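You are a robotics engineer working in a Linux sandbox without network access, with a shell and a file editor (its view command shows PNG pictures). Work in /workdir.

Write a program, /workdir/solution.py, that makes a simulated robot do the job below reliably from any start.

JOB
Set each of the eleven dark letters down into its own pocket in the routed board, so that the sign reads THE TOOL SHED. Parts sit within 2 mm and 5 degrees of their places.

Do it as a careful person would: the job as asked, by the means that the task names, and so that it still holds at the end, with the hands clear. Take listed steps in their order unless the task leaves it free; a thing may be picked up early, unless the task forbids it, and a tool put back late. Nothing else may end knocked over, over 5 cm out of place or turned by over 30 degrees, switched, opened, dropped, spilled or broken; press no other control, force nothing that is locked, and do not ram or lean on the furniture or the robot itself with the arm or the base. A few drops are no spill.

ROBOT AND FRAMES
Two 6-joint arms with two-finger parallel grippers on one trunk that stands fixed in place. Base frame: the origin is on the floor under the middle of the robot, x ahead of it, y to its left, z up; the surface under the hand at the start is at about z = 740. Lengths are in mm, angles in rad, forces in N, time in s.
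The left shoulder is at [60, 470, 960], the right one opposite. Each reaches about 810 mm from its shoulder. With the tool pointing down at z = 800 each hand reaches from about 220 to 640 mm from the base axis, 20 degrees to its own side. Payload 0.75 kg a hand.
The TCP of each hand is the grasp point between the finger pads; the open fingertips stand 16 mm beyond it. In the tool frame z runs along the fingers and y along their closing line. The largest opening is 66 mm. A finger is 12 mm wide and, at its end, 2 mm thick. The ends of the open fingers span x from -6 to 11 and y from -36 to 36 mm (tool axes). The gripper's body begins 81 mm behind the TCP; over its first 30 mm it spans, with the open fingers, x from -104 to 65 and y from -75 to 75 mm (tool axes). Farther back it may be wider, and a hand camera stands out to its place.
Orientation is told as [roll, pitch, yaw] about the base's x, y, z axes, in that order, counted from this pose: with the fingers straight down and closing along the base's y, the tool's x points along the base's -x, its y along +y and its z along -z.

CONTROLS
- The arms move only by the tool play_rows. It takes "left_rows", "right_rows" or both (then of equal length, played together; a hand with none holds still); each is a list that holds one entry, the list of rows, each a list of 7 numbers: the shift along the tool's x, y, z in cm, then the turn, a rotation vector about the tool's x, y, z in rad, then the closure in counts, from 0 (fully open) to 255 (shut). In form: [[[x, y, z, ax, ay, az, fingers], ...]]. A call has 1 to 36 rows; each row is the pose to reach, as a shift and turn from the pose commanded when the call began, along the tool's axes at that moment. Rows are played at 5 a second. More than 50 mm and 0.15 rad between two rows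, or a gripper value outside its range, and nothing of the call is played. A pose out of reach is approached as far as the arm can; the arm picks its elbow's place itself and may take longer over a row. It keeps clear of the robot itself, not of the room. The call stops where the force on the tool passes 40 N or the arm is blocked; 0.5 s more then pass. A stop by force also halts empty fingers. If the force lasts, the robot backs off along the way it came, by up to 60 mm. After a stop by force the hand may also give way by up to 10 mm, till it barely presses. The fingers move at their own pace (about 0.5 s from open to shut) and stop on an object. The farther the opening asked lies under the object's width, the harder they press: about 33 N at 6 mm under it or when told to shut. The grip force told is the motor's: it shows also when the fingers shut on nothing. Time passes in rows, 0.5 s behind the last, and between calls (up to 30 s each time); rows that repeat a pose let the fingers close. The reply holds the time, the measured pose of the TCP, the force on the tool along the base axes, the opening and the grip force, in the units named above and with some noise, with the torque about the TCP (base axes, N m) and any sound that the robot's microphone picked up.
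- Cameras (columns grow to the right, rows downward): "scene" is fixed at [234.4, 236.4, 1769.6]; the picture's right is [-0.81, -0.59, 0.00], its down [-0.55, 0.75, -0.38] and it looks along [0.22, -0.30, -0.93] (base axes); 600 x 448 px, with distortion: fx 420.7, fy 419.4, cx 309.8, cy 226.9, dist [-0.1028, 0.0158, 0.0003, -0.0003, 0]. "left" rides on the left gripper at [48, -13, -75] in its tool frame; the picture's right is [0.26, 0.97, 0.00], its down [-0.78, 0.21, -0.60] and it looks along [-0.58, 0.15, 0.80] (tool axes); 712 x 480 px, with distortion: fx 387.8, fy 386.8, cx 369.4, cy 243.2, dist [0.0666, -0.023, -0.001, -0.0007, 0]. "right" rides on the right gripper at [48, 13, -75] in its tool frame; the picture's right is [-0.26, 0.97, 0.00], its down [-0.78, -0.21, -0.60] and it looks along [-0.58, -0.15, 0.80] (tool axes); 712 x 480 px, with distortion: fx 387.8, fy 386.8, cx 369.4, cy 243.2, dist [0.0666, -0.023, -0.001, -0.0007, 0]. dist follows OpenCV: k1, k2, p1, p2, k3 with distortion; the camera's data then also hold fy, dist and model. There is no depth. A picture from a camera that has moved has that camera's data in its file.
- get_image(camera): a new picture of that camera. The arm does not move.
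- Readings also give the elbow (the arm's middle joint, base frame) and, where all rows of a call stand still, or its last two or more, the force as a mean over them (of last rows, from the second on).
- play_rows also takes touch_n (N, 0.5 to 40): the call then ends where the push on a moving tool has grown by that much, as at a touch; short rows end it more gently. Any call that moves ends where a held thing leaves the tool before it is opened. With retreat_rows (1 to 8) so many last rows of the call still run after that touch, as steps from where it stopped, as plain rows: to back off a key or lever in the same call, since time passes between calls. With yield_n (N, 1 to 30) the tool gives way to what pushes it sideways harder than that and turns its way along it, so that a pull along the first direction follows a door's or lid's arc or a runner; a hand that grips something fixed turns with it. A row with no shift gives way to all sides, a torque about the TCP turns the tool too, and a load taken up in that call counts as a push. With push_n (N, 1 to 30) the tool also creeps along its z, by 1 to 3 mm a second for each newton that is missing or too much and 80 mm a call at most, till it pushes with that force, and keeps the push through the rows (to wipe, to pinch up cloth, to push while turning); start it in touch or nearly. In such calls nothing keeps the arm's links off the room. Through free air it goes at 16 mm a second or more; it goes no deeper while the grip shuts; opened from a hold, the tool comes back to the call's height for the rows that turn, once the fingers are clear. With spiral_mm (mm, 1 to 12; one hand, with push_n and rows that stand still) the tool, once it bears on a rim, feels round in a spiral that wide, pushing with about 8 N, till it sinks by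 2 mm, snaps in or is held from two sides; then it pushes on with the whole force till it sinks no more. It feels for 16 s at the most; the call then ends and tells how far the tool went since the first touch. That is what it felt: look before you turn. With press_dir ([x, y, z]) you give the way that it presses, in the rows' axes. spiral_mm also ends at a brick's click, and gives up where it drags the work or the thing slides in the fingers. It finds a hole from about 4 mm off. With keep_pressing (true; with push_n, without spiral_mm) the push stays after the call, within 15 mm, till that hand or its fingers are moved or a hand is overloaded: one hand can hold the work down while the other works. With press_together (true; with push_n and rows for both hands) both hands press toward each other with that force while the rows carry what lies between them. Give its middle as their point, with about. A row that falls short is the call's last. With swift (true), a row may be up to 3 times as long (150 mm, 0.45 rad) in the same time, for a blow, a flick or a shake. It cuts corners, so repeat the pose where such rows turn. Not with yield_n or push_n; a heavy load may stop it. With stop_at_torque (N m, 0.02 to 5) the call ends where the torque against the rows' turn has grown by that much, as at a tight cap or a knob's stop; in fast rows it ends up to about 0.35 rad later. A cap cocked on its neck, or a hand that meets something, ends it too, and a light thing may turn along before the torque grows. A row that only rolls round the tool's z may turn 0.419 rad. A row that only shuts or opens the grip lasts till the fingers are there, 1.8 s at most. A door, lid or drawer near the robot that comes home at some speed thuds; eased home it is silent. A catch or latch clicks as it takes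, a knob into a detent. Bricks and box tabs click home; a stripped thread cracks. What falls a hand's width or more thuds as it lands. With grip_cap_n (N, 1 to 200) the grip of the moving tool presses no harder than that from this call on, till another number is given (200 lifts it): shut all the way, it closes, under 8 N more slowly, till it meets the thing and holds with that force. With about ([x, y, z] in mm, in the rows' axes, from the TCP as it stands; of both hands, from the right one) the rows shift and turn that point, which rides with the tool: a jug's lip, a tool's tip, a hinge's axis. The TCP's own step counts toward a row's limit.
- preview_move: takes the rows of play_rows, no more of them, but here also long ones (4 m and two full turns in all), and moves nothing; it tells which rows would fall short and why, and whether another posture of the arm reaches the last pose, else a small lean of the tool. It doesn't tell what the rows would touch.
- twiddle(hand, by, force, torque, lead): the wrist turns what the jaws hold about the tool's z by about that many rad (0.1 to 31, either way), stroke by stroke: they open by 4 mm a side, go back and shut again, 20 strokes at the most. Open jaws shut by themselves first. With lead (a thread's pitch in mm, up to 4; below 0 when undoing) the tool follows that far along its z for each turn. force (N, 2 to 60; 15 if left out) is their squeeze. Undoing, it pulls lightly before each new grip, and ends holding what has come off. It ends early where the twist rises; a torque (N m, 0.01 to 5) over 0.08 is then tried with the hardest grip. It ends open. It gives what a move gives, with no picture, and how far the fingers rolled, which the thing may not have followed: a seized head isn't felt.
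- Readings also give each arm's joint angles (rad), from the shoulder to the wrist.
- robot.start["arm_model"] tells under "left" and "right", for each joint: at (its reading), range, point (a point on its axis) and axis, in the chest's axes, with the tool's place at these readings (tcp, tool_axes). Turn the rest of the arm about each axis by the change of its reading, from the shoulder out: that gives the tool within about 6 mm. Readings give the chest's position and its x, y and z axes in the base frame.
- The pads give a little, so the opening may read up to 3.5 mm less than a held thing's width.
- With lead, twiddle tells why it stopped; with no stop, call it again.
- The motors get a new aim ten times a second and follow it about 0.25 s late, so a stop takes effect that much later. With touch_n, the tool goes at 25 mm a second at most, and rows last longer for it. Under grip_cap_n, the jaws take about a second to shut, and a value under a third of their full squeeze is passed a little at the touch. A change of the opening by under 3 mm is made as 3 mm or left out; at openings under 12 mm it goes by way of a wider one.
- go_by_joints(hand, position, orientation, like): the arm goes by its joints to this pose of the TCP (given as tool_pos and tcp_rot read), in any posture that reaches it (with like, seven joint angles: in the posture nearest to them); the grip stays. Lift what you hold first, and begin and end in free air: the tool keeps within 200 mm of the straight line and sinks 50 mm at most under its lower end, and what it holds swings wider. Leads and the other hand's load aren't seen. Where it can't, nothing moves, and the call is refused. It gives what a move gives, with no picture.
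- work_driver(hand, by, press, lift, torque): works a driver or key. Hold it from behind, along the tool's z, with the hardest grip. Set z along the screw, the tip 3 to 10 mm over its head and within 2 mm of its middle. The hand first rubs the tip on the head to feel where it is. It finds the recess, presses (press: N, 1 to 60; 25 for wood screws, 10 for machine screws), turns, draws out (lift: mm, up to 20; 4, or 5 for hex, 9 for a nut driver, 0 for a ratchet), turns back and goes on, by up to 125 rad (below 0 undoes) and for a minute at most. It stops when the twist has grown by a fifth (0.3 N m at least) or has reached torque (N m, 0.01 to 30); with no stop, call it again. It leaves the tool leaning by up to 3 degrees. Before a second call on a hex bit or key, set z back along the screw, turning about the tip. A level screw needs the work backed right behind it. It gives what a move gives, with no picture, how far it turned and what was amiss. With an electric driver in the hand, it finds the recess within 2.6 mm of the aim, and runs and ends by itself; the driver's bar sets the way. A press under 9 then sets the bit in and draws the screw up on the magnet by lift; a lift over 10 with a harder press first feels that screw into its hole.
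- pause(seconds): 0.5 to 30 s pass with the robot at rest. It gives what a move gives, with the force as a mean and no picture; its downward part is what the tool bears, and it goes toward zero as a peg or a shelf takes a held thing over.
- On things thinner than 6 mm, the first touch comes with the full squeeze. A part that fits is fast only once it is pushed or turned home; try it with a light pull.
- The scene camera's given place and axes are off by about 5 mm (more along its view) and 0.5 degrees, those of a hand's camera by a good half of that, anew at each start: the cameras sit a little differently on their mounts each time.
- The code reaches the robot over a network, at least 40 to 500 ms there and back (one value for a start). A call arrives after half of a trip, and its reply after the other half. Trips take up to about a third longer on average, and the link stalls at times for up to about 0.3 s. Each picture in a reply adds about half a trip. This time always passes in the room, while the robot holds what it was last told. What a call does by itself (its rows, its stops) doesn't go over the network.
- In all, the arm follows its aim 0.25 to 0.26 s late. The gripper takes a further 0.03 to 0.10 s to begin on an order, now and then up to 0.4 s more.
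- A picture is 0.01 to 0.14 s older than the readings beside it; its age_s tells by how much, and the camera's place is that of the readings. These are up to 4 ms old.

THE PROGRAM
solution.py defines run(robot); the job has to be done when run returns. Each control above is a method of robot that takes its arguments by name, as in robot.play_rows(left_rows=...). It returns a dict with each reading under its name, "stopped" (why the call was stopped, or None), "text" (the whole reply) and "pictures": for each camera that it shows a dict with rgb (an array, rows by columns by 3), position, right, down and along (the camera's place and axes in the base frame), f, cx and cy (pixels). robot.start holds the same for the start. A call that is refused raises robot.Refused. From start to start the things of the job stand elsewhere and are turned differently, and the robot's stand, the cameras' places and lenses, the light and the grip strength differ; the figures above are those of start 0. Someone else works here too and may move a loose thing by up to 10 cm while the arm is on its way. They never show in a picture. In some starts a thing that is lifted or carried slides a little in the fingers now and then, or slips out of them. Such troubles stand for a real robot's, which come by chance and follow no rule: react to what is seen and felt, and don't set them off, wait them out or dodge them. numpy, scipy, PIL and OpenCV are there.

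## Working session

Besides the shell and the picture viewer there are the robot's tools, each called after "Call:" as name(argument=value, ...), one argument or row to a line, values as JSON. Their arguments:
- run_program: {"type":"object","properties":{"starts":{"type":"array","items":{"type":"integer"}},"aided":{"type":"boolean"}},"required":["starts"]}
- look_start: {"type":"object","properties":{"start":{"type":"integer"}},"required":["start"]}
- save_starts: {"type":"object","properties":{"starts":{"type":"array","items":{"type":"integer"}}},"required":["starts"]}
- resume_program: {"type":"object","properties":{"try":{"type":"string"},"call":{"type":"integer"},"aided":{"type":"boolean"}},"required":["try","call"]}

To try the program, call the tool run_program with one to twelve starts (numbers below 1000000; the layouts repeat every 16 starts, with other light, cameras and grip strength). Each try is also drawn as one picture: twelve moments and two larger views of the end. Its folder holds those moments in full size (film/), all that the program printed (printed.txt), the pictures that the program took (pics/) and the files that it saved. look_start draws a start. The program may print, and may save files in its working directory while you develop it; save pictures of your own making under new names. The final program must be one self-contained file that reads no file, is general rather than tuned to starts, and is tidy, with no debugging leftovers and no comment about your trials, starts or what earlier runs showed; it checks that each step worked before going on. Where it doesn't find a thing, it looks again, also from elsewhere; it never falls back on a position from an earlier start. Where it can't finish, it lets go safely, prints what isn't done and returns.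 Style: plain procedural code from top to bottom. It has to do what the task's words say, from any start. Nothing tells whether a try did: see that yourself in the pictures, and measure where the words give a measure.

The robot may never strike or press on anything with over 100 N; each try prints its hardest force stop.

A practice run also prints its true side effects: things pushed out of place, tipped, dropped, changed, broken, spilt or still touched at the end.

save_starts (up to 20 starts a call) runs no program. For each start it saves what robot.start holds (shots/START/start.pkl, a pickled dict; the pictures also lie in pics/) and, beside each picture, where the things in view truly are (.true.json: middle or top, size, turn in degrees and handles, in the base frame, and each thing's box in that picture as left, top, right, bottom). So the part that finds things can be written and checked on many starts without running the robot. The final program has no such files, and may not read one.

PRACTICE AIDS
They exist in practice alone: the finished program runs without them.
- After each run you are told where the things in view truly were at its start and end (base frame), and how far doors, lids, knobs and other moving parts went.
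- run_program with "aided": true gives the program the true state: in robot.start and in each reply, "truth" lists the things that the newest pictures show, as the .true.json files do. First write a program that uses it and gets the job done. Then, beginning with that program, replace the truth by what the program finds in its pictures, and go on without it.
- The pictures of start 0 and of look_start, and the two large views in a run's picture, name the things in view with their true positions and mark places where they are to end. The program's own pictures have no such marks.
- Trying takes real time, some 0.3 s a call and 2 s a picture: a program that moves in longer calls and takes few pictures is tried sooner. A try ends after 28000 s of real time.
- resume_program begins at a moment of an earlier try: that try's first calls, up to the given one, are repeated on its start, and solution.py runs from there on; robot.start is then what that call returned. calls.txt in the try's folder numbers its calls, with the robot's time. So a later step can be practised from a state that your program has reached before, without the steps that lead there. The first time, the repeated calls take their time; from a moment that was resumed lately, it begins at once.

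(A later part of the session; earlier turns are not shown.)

Call:
run_program(
  starts=[100,101,102,103,104,105,106,107,108,109,110,111],
)

```text
start 100: the program ran to its end; ended at 600 s after 306 calls; force stops 0; side effects: none; picture: runs/025_start100/film.png
truly, at the start (base frame, mm): t-shaped letter middle [497.0, -277.0, 749.0], turned -108.0 degrees; h-shaped letter middle [460.0, 261.0, 749.0], turned -137.0 degrees; e-shaped letter middle [478.0, -366.0, 749.0], turned -40.0 degrees; t-shaped letter middle [607.0, 374.0, 749.0], turned -174.0 degrees; o-shaped letter middle [628.0, 260.0, 749.0], turned -82.0 degrees; o-shaped letter middle [762.0, -288.0, 749.0], turned -86.0 degrees; l-shaped letter middle [445.0, 347.0, 749.0], turned 108.0 degrees; s-shaped letter middle [413.0, -257.0, 749.0], turned -52.0 degrees; h-shaped letter middle [584.0, -381.0, 749.0], turned 27.0 degrees; e-shaped letter middle [552.0, 257.0, 749.0], turned -101.0 degrees; d-shaped letter middle [674.0, -262.0, 749.0], turned -162.0 degrees; routed sign board middle [495.0, 0.0, 749.0], turned -90.0 degrees
truly, at the end (base frame, mm): t-shaped letter middle [531.0, -11.0, 761.0], turned -90.0 degrees; h-shaped letter middle [530.0, 99.0, 761.0], turned 90.0 degrees; e-shaped letter middle [458.0, -23.0, 761.0], turned -90.0 degrees; t-shaped letter middle [531.0, 143.0, 761.0], turned -90.0 degrees; o-shaped letter middle [530.0, -56.0, 761.0], turned 90.0 degrees; o-shaped letter middle [530.0, -100.0, 761.0], turned -90.0 degrees; l-shaped letter middle [531.0, -144.0, 761.0], turned -90.0 degrees; s-shaped letter middle [458.0, 65.0, 761.0], turned 90.0 degrees; h-shaped letter middle [459.0, 21.0, 761.0], turned 90.0 degrees; e-shaped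 letter middle [531.0, 54.0, 761.0], turned -90.0 degrees; d-shaped letter middle [459.0, -67.0, 761.0], turned -90.0 degrees; motor driver middle [517.0, 672.0, 760.0], turned -90.0 degrees; terminal block middle [517.0, 627.0, 759.0], turned -90.0 degrees; black fan middle [625.0, 665.0, 750.0], turned -78.0 degrees; white fan guard middle [625.0, 560.0, 745.0], turned -99.0 degrees; black thumb nut middle [620.0, 805.0, 747.0], turned -90.0 degrees

start 101: the program ran to its end; ended at 553 s after 291 calls; force stops 0; side effects: none; picture: runs/025_start101/film.png
truly, at the start (base frame, mm): t-shaped letter middle [507.0, -319.0, 749.0], turned -70.0 degrees; h-shaped letter middle [444.0, 279.0, 749.0], turned -85.0 degrees; e-shaped letter middle [369.0, -334.0, 749.0], turned -10.0 degrees; t-shaped letter middle [614.0, 321.0, 749.0], turned 168.0 degrees; o-shaped letter middle [684.0, 280.0, 749.0], turned -40.0 degrees; o-shaped letter middle [760.0, -297.0, 749.0], turned -101.0 degrees; l-shaped letter middle [386.0, 337.0, 749.0], turned 99.0 degrees; s-shaped letter middle [330.0, -153.0, 749.0], turned -18.0 degrees; h-shaped letter middle [582.0, -365.0, 749.0], turned 38.0 degrees; e-shaped letter middle [540.0, 257.0, 749.0], turned -110.0 degrees; d-shaped letter middle [671.0, -285.0, 749.0], turned 176.0 degrees; routed sign board middle [495.0, 0.0, 749.0], turned -90.0 degrees
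truly, at the end (base frame, mm): t-shaped letter middle [530.0, -11.0, 761.0], turned -90.0 degrees; h-shaped letter middle [530.0, 99.0, 761.0], turned 90.0 degrees; e-shaped letter middle [459.0, -22.0, 761.0], turned -90.0 degrees; t-shaped letter middle [531.0, 143.0, 761.0], turned -90.0 degrees; o-shaped letter middle [530.0, -55.0, 761.0], turned 90.0 degrees; o-shaped letter middle [530.0, -100.0, 761.0], turned -90.0 degrees; l-shaped letter middle [530.0, -144.0, 761.0], turned -90.0 degrees; s-shaped letter middle [459.0, 66.0, 761.0], turned -90.0 degrees; h-shaped letter middle [459.0, 21.0, 761.0], turned 90.0 degrees; e-shaped letter middle [531.0, 54.0, 761.0], turned -90.0 degrees; d-shaped letter middle [458.0, -66.0, 761.0], turned -90.0 degrees; radio module middle [463.0, 537.0, 758.0], turned -90.0 degrees; motor driver middle [463.0, 582.0, 760.0], turned -90.0 degrees; motor driver middle [463.0, 627.0, 760.0], turned -90.0 degrees; motor driver middle [517.0, 537.0, 760.0], turned -90.0 degrees; motor driver middle [517.0, 582.0, 760.0], turned -90.0 degrees

start 102: the program ran to its end; ended at 564 s after 280 calls; force stops 0; side effects: none; picture: runs/025_start102/film.png
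truly, at the start (base frame, mm): t-shaped letter middle [550.0, -270.0, 749.0], turned -72.0 degrees; h-shaped letter middle [427.0, 280.0, 749.0], turned -89.0 degrees; e-shaped letter middle [475.0, -372.0, 749.0], turned -13.0 degrees; t-shaped letter middle [666.0, 352.0, 749.0], turned 150.0 degrees; o-shaped letter middle [625.0, 289.0, 749.0], turned -88.0 degrees; o-shaped letter middle [706.0, -310.0, 749.0], turned -61.0 degrees; l-shaped letter middle [349.0, 246.0, 749.0], turned 116.0 degrees; s-shaped letter middle [476.0, -269.0, 749.0], turned -46.0 degrees; h-shaped letter middle [563.0, -358.0, 749.0], turned 21.0 degrees; e-shaped letter middle [542.0, 269.0, 749.0], turned -90.0 degrees; d-shaped letter middle [619.0, -281.0, 749.0], turned -153.0 degrees; routed sign board middle [495.0, 0.0, 749.0], turned -90.0 degrees
truly, at the end (base frame, mm): t-shaped letter middle [531.0, -11.0, 761.0], turned -90.0 degrees; h-shaped letter middle [530.0, 99.0, 761.0], turned 90.0 degrees; e-shaped letter middle [459.0, -22.0, 761.0], turned -90.0 degrees; t-shaped letter middle [531.0, 143.0, 761.0], turned -90.0 degrees; o-shaped letter middle [531.0, -100.0, 761.0], turned 89.0 degrees; o-shaped letter middle [531.0, -55.0, 761.0], turned -89.0 degrees; l-shaped letter middle [530.0, -143.0, 761.0], turned -90.0 degrees; s-shaped letter middle [459.0, 66.0, 761.0], turned 90.0 degrees; h-shaped letter middle [458.0, 21.0, 761.0], turned 90.0 degrees; e-shaped letter middle [531.0, 55.0, 761.0], turned -90.0 degrees; d-shaped letter middle [459.0, -66.0, 761.0], turned -89.0 degrees; white fan guard middle [625.0, 560.0, 745.0], turned -99.0 degrees

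start 103: the program ran to its end; ended at 516 s after 273 calls; force stops 0; side effects: none; picture: runs/025_start103/film.png
truly, at the start (base frame, mm): t-shaped letter middle [576.0, -287.0, 749.0], turned -93.0 degrees; h-shaped letter middle [372.0, 253.0, 749.0], turned -74.0 degrees; e-shaped letter middle [439.0, -370.0, 749.0], turned -10.0 degrees; t-shaped letter middle [558.0, 360.0, 749.0], turned -171.0 degrees; o-shaped letter middle [640.0, 300.0, 749.0], turned -51.0 degrees; o-shaped letter middle [750.0, -306.0, 749.0], turned -92.0 degrees; l-shaped letter middle [453.0, 279.0, 749.0], turned 95.0 degrees; s-shaped letter middle [410.0, -285.0, 749.0], turned -56.0 degrees; h-shaped letter middle [596.0, -382.0, 749.0], turned -2.0 degrees; e-shaped letter middle [564.0, 258.0, 749.0], turned -87.0 degrees; d-shaped letter middle [647.0, -283.0, 749.0], turned -164.0 degrees; routed sign board middle [495.0, 0.0, 749.0], turned -90.0 degrees
truly, at the end (base frame, mm): t-shaped letter middle [530.0, -11.0, 761.0], turned -90.0 degrees; h-shaped letter middle [530.0, 99.0, 761.0], turned 90.0 degrees; e-shaped letter middle [458.0, -23.0, 761.0], turned -90.0 degrees; t-shaped letter middle [531.0, 143.0, 761.0], turned -90.0 degrees; o-shaped letter middle [531.0, -55.0, 761.0], turned 90.0 degrees; o-shaped letter middle [530.0, -100.0, 761.0], turned -90.0 degrees; l-shaped letter middle [530.0, -143.0, 761.0], turned -90.0 degrees; s-shaped letter middle [458.0, 65.0, 761.0], turned 89.0 degrees; h-shaped letter middle [459.0, 21.0, 761.0], turned -90.0 degrees; e-shaped letter middle [531.0, 54.0, 761.0], turned -90.0 degrees; d-shaped letter middle [458.0, -67.0, 761.0], turned -90.0 degrees; motor driver middle [517.0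, 537.0, 760.0], turned -90.0 degrees

start 104: the program ran to its end; ended at 580 s after 296 calls; force stops 0; side effects: none; picture: runs/025_start104/film.png
truly, at the start (base frame, mm): t-shaped letter middle [556.0, -262.0, 749.0], turned -97.0 degrees; h-shaped letter middle [474.0, 275.0, 749.0], turned -68.0 degrees; e-shaped letter middle [335.0, -224.0, 749.0], turned -14.0 degrees; t-shaped letter middle [435.0, 375.0, 749.0], turned 169.0 degrees; o-shaped letter middle [625.0, 271.0, 749.0], turned -90.0 degrees; o-shaped letter middle [708.0, -347.0, 749.0], turned -58.0 degrees; l-shaped letter middle [342.0, 274.0, 749.0], turned 52.0 degrees; s-shaped letter middle [466.0, -278.0, 749.0], turned -63.0 degrees; h-shaped letter middle [631.0, -350.0, 749.0], turned 33.0 degrees; e-shaped letter middle [545.0, 257.0, 749.0], turned -116.0 degrees; d-shaped letter middle [637.0, -264.0, 749.0], turned -152.0 degrees; routed sign board middle [495.0, 0.0, 749.0], turned -90.0 degrees
truly, at the end (base frame, mm): t-shaped letter middle [530.0, -11.0, 761.0], turned -90.0 degrees; h-shaped letter middle [531.0, 98.0, 761.0], turned 90.0 degrees; e-shaped letter middle [459.0, -22.0, 761.0], turned -90.0 degrees; t-shaped letter middle [531.0, 142.0, 761.0], turned -90.0 degrees; o-shaped letter middle [530.0, -100.0, 761.0], turned 90.0 degrees; o-shaped letter middle [530.0, -56.0, 761.0], turned -90.0 degrees; l-shaped letter middle [531.0, -143.0, 761.0], turned -90.0 degrees; s-shaped letter middle [459.0, 66.0, 761.0], turned -90.0 degrees; h-shaped letter middle [459.0, 21.0, 761.0], turned 90.0 degrees; e-shaped letter middle [530.0, 54.0, 761.0], turned -90.0 degrees; d-shaped letter middle [458.0, -67.0, 761.0], turned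 -90.0 degrees

start 105: the program ran to its end; ended at 534 s after 289 calls; force stops 0; side effects: none; picture: runs/025_start105/film.png
truly, at the start (base frame, mm): t-shaped letter middle [526.0, -242.0, 749.0], turned -58.0 degrees; h-shaped letter middle [469.0, 250.0, 749.0], turned -70.0 degrees; e-shaped letter middle [475.0, -340.0, 749.0], turned -4.0 degrees; t-shaped letter middle [449.0, 395.0, 749.0], turned 156.0 degrees; o-shaped letter middle [647.0, 260.0, 749.0], turned -46.0 degrees; o-shaped letter middle [656.0, -381.0, 749.0], turned -91.0 degrees; l-shaped letter middle [354.0, 334.0, 749.0], turned 82.0 degrees; s-shaped letter middle [356.0, -259.0, 749.0], turned -52.0 degrees; h-shaped letter middle [631.0, -289.0, 749.0], turned 44.0 degrees; e-shaped letter middle [559.0, 260.0, 749.0], turned -97.0 degrees; d-shaped letter middle [664.0, -156.0, 749.0], turned -157.0 degrees; routed sign board middle [495.0, 0.0, 749.0], turned -90.0 degrees
truly, at the end (base frame, mm): t-shaped letter middle [531.0, -11.0, 761.0], turned -89.0 degrees; h-shaped letter middle [530.0, 99.0, 761.0], turned 90.0 degrees; e-shaped letter middle [458.0, -23.0, 761.0], turned -90.0 degrees; t-shaped letter middle [530.0, 142.0, 761.0], turned -90.0 degrees; o-shaped letter middle [531.0, -100.0, 761.0], turned 90.0 degrees; o-shaped letter middle [530.0, -56.0, 761.0], turned -91.0 degrees; l-shaped letter middle [531.0, -144.0, 761.0], turned -90.0 degrees; s-shaped letter middle [458.0, 65.0, 761.0], turned 90.0 degrees; h-shaped letter middle [458.0, 21.0, 761.0], turned 90.0 degrees; e-shaped letter middle [530.0, 55.0, 761.0], turned -90.0 degrees; d-shaped letter middle [458.0, -67.0, 761.0], turned -90.0 degrees; radio module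 middle [463.0, 537.0, 758.0], turned -90.0 degrees; motor driver middle [463.0, 582.0, 760.0], turned -90.0 degrees; motor driver middle [463.0, 627.0, 760.0], turned -90.0 degrees; motor driver middle [517.0, 537.0, 760.0], turned -90.0 degrees; motor driver middle [517.0, 582.0, 760.0], turned -90.0 degrees

start 106: the program ran to its end; ended at 506 s after 273 calls; force stops 0; side effects: none; picture: runs/025_start106/film.png
truly, at the start (base frame, mm): t-shaped letter middle [478.0, -303.0, 749.0], turned -108.0 degrees; h-shaped letter middle [389.0, 274.0, 749.0], turned -78.0 degrees; e-shaped letter middle [450.0, -374.0, 749.0], turned 13.0 degrees; t-shaped letter middle [588.0, 386.0, 749.0], turned 178.0 degrees; o-shaped letter middle [641.0, 284.0, 749.0], turned -71.0 degrees; o-shaped letter middle [628.0, -366.0, 749.0], turned -78.0 degrees; l-shaped letter middle [465.0, 265.0, 749.0], turned 61.0 degrees; s-shaped letter middle [326.0, -236.0, 749.0], turned -17.0 degrees; h-shaped letter middle [508.0, -386.0, 749.0], turned 13.0 degrees; e-shaped letter middle [539.0, 263.0, 749.0], turned -112.0 degrees; d-shaped letter middle [637.0, -231.0, 749.0], turned -170.0 degrees; routed sign board middle [495.0, 0.0, 749.0], turned -90.0 degrees
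truly, at the end (base frame, mm): t-shaped letter middle [530.0, -11.0, 761.0], turned -90.0 degrees; h-shaped letter middle [530.0, 99.0, 761.0], turned 90.0 degrees; e-shaped letter middle [459.0, -23.0, 761.0], turned -90.0 degrees; t-shaped letter middle [530.0, 143.0, 761.0], turned -90.0 degrees; o-shaped letter middle [530.0, -100.0, 761.0], turned 90.0 degrees; o-shaped letter middle [530.0, -56.0, 761.0], turned -90.0 degrees; l-shaped letter middle [530.0, -144.0, 761.0], turned -90.0 degrees; s-shaped letter middle [459.0, 65.0, 761.0], turned -90.0 degrees; h-shaped letter middle [459.0, 22.0, 761.0], turned 90.0 degrees; e-shaped letter middle [530.0, 54.0, 761.0], turned -90.0 degrees; d-shaped letter middle [458.0, -67.0, 761.0], turned -90.0 degrees; red fuse middle [463.0, 672.0, 758.0], turned -90.0 degrees; motor driver middle [463.0, 627.0, 760.0], turned -90.0 degrees; motor driver middle [463.0, 582.0, 760.0], turned -90.0 degrees; radio module middle [463.0, 537.0, 758.0], turned -90.0 degrees; terminal block middle [517.0, 627.0, 759.0], turned -90.0 degrees

start 107: the program ran to its end; ended at 572 s after 269 calls; force stops 0; side effects: none; picture: runs/025_start107/film.png
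truly, at the start (base frame, mm): t-shaped letter middle [525.0, -253.0, 749.0], turned -83.0 degrees; h-shaped letter middle [339.0, 194.0, 749.0], turned -114.0 degrees; e-shaped letter middle [356.0, -319.0, 749.0], turned -43.0 degrees; t-shaped letter middle [431.0, 263.0, 749.0], turned -176.0 degrees; o-shaped letter middle [617.0, 308.0, 749.0], turned -95.0 degrees; o-shaped letter middle [648.0, -382.0, 749.0], turned -93.0 degrees; l-shaped letter middle [478.0, 375.0, 749.0], turned 44.0 degrees; s-shaped letter middle [455.0, -277.0, 749.0], turned -38.0 degrees; h-shaped letter middle [531.0, -371.0, 749.0], turned 19.0 degrees; e-shaped letter middle [533.0, 253.0, 749.0], turned -117.0 degrees; d-shaped letter middle [604.0, -284.0, 749.0], turned -175.0 degrees; routed sign board middle [495.0, 0.0, 749.0], turned -90.0 degrees
truly, at the end (base frame, mm): t-shaped letter middle [530.0, -11.0, 761.0], turned -90.0 degrees; h-shaped letter middle [530.0, 99.0, 761.0], turned 90.0 degrees; e-shaped letter middle [459.0, -22.0, 761.0], turned -90.0 degrees; t-shaped letter middle [531.0, 143.0, 761.0], turned -90.0 degrees; o-shaped letter middle [530.0, -100.0, 761.0], turned 90.0 degrees; o-shaped letter middle [530.0, -56.0, 761.0], turned -90.0 degrees; l-shaped letter middle [530.0, -143.0, 761.0], turned -90.0 degrees; s-shaped letter middle [458.0, 65.0, 761.0], turned 90.0 degrees; h-shaped letter middle [458.0, 21.0, 761.0], turned 90.0 degrees; e-shaped letter middle [530.0, 55.0, 761.0], turned -90.0 degrees; d-shaped letter middle [458.0, -66.0, 761.0], turned -90.0 degrees; radio module middle [463.0, 537.0, 758.0], turned -90.0 degrees; motor driver middle [463.0, 582.0, 760.0], turned -90.0 degrees; motor driver middle [517.0, 537.0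, 760.0], turned -90.0 degrees; motor driver middle [517.0, 582.0, 760.0], turned -90.0 degrees; red fuse middle [463.0, 672.0, 758.0], turned -90.0 degrees

start 108: the program ran to its end; ended at 611 s after 267 calls; force stops 0; side effects: none; picture: runs/025_start108/film.png
truly, at the start (base frame, mm): t-shaped letter middle [555.0, -257.0, 749.0], turned -98.0 degrees; h-shaped letter middle [402.0, 269.0, 749.0], turned -102.0 degrees; e-shaped letter middle [328.0, -298.0, 749.0], turned -10.0 degrees; t-shaped letter middle [493.0, 368.0, 749.0], turned -154.0 degrees; o-shaped letter middle [627.0, 249.0, 749.0], turned -105.0 degrees; o-shaped letter middle [727.0, -333.0, 749.0], turned -104.0 degrees; l-shaped letter middle [410.0, 363.0, 749.0], turned 114.0 degrees; s-shaped letter middle [400.0, -295.0, 749.0], turned -77.0 degrees; h-shaped letter middle [481.0, -360.0, 749.0], turned 21.0 degrees; e-shaped letter middle [547.0, 278.0, 749.0], turned -109.0 degrees; d-shaped letter middle [625.0, -278.0, 749.0], turned -143.0 degrees; routed sign board middle [495.0, 0.0, 749.0], turned -90.0 degrees
truly, at the end (base frame, mm): t-shaped letter middle [530.0, -12.0, 761.0], turned -90.0 degrees; h-shaped letter middle [530.0, 99.0, 761.0], turned 90.0 degrees; e-shaped letter middle [458.0, -23.0, 761.0], turned -90.0 degrees; t-shaped letter middle [530.0, 143.0, 761.0], turned -90.0 degrees; o-shaped letter middle [530.0, -99.0, 761.0], turned 90.0 degrees; o-shaped letter middle [530.0, -56.0, 761.0], turned -90.0 degrees; l-shaped letter middle [531.0, -144.0, 761.0], turned -90.0 degrees; s-shaped letter middle [458.0, 66.0, 761.0], turned -90.0 degrees; h-shaped letter middle [458.0, 21.0, 761.0], turned -90.0 degrees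; e-shaped letter middle [531.0, 54.0, 761.0], turned -90.0 degrees; d-shaped letter middle [458.0, -67.0, 761.0], turned -90.0 degrees; radio module middle [463.0, 538.0, 758.0], turned -90.0 degrees; motor driver middle [517.0, 538.0, 760.0], turned -90.0 degrees

start 109: the program ran to its end; ended at 523 s after 277 calls; force stops 0; side effects: none; picture: runs/025_start109/film.png
truly, at the start (base frame, mm): t-shaped letter middle [511.0, -243.0, 749.0], turned -58.0 degrees; h-shaped letter middle [344.0, 261.0, 749.0], turned -132.0 degrees; e-shaped letter middle [358.0, -288.0, 749.0], turned 20.0 degrees; t-shaped letter middle [560.0, 384.0, 749.0], turned -157.0 degrees; o-shaped letter middle [636.0, 282.0, 749.0], turned -74.0 degrees; o-shaped letter middle [632.0, -265.0, 749.0], turned -66.0 degrees; l-shaped letter middle [450.0, 265.0, 749.0], turned 70.0 degrees; s-shaped letter middle [463.0, -309.0, 749.0], turned -71.0 degrees; h-shaped letter middle [594.0, -368.0, 749.0], turned -27.0 degrees; e-shaped letter middle [534.0, 267.0, 749.0], turned -123.0 degrees; d-shaped letter middle [716.0, -220.0, 749.0], turned -149.0 degrees; routed sign board middle [495.0, 0.0, 749.0], turned -90.0 degrees
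truly, at the end (base frame, mm): t-shaped letter middle [530.0, -11.0, 761.0], turned -90.0 degrees; h-shaped letter middle [530.0, 99.0, 761.0], turned 90.0 degrees; e-shaped letter middle [458.0, -22.0, 761.0], turned -90.0 degrees; t-shaped letter middle [530.0, 142.0, 761.0], turned -90.0 degrees; o-shaped letter middle [530.0, -100.0, 761.0], turned -91.0 degrees; o-shaped letter middle [531.0, -55.0, 761.0], turned 90.0 degrees; l-shaped letter middle [531.0, -143.0, 761.0], turned -90.0 degrees; s-shaped letter middle [459.0, 66.0, 761.0], turned -90.0 degrees; h-shaped letter middle [458.0, 21.0, 761.0], turned 90.0 degrees; e-shaped letter middle [531.0, 55.0, 761.0], turned -90.0 degrees; d-shaped letter middle [458.0, -67.0, 761.0], turned -90.0 degrees; motor driver middle [517.0, 673.0, 760.0], turned -90.0 degrees; black fan middle [625.0, 665.0, 750.0], turned -78.0 degrees; white fan guard middle [625.0, 560.0, 745.0], turned -99.0 degrees; black thumb nut middle [620.0, 805.0, 747.0], turned -90.0 degrees

start 110: the program ran to its end; ended at 559 s after 306 calls; force stops 0; side effects: none; picture: runs/025_start110/film.png
truly, at the start (base frame, mm): t-shaped letter middle [435.0, -287.0, 749.0], turned -58.0 degrees; h-shaped letter middle [393.0, 244.0, 749.0], turned -85.0 degrees; e-shaped letter middle [400.0, -376.0, 749.0], turned -3.0 degrees; t-shaped letter middle [568.0, 342.0, 749.0], turned 174.0 degrees; o-shaped letter middle [644.0, 312.0, 749.0], turned -58.0 degrees; o-shaped letter middle [686.0, -356.0, 749.0], turned -103.0 degrees; l-shaped letter middle [369.0, 334.0, 749.0], turned 44.0 degrees; s-shaped letter middle [343.0, -140.0, 749.0], turned -27.0 degrees; h-shaped letter middle [574.0, -382.0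, 749.0], turned -15.0 degrees; e-shaped letter middle [550.0, 245.0, 749.0], turned -113.0 degrees; d-shaped letter middle [673.0, -274.0, 749.0], turned -166.0 degrees; routed sign board middle [495.0, 0.0, 749.0], turned -90.0 degrees; leaflet middle [735.0, 7.0, 873.0], turned -88.0 degrees
truly, at the end (base frame, mm): t-shaped letter middle [530.0, -11.0, 761.0], turned -90.0 degrees; h-shaped letter middle [530.0, 99.0, 761.0], turned 90.0 degrees; e-shaped letter middle [458.0, -22.0, 761.0], turned -90.0 degrees; t-shaped letter middle [531.0, 143.0, 761.0], turned -90.0 degrees; o-shaped letter middle [530.0, -99.0, 761.0], turned -90.0 degrees; o-shaped letter middle [530.0, -55.0, 761.0], turned -90.0 degrees; l-shaped letter middle [530.0, -143.0, 761.0], turned -90.0 degrees; s-shaped letter middle [459.0, 66.0, 761.0], turned -90.0 degrees; h-shaped letter middle [458.0, 22.0, 761.0], turned -90.0 degrees; e-shaped letter middle [530.0, 56.0, 761.0], turned -90.0 degrees; d-shaped letter middle [458.0, -66.0, 761.0], turned -90.0 degrees; radio module middle [463.0, 538.0, 758.0], turned -90.0 degrees

start 111: the program ran to its end; ended at 550 s after 272 calls; force stops 0; side effects: none; picture: runs/025_start111/film.png
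truly, at the start (base frame, mm): t-shaped letter middle [486.0, -279.0, 749.0], turned -97.0 degrees; h-shaped letter middle [413.0, 269.0, 749.0], turned -104.0 degrees; e-shaped letter middle [418.0, -360.0, 749.0], turned -2.0 degrees; t-shaped letter middle [558.0, 334.0, 749.0], turned -161.0 degrees; o-shaped letter middle [647.0, 290.0, 749.0], turned -59.0 degrees; o-shaped letter middle [609.0, -357.0, 749.0], turned -107.0 degrees; l-shaped letter middle [480.0, 381.0, 749.0], turned 89.0 degrees; s-shaped letter middle [354.0, -251.0, 749.0], turned -71.0 degrees; h-shaped letter middle [498.0, -341.0, 749.0], turned -10.0 degrees; e-shaped letter middle [531.0, 263.0, 749.0], turned -107.0 degrees; d-shaped letter middle [651.0, -281.0, 749.0], turned -141.0 degrees; routed sign board middle [495.0, 0.0, 749.0], turned -90.0 degrees
truly, at the end (base frame, mm): t-shaped letter middle [530.0, -11.0, 761.0], turned -90.0 degrees; h-shaped letter middle [530.0, 98.0, 761.0], turned 90.0 degrees; e-shaped letter middle [458.0, -22.0, 761.0], turned -90.0 degrees; t-shaped letter middle [531.0, 142.0, 761.0], turned -90.0 degrees; o-shaped letter middle [530.0, -99.0, 761.0], turned -90.0 degrees; o-shaped letter middle [530.0, -56.0, 761.0], turned -90.0 degrees; l-shaped letter middle [531.0, -144.0, 761.0], turned -90.0 degrees; s-shaped letter middle [458.0, 66.0, 761.0], turned 90.0 degrees; h-shaped letter middle [459.0, 21.0, 761.0], turned -90.0 degrees; e-shaped letter middle [531.0, 54.0, 761.0], turned -90.0 degrees; d-shaped letter middle [458.0, -67.0, 761.0], turned -90.0 degrees
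```

```bash
cd /workdir && wc -c runs/025_*/printed.txt; cat runs/025_*/printed.txt | head; cmp solution.py runs/025_start100/solution.py && cp solution.py dev/solution_025.py
```

```text
0 runs/025_start100/printed.txt
0 runs/025_start101/printed.txt
0 runs/025_start102/printed.txt
0 runs/025_start103/printed.txt
0 runs/025_start104/printed.txt
0 runs/025_start105/printed.txt
0 runs/025_start106/printed.txt
0 runs/025_start107/printed.txt
0 runs/025_start108/printed.txt
0 runs/025_start109/printed.txt
0 runs/025_start110/printed.txt
0 runs/025_start111/printed.txt
0 total
```

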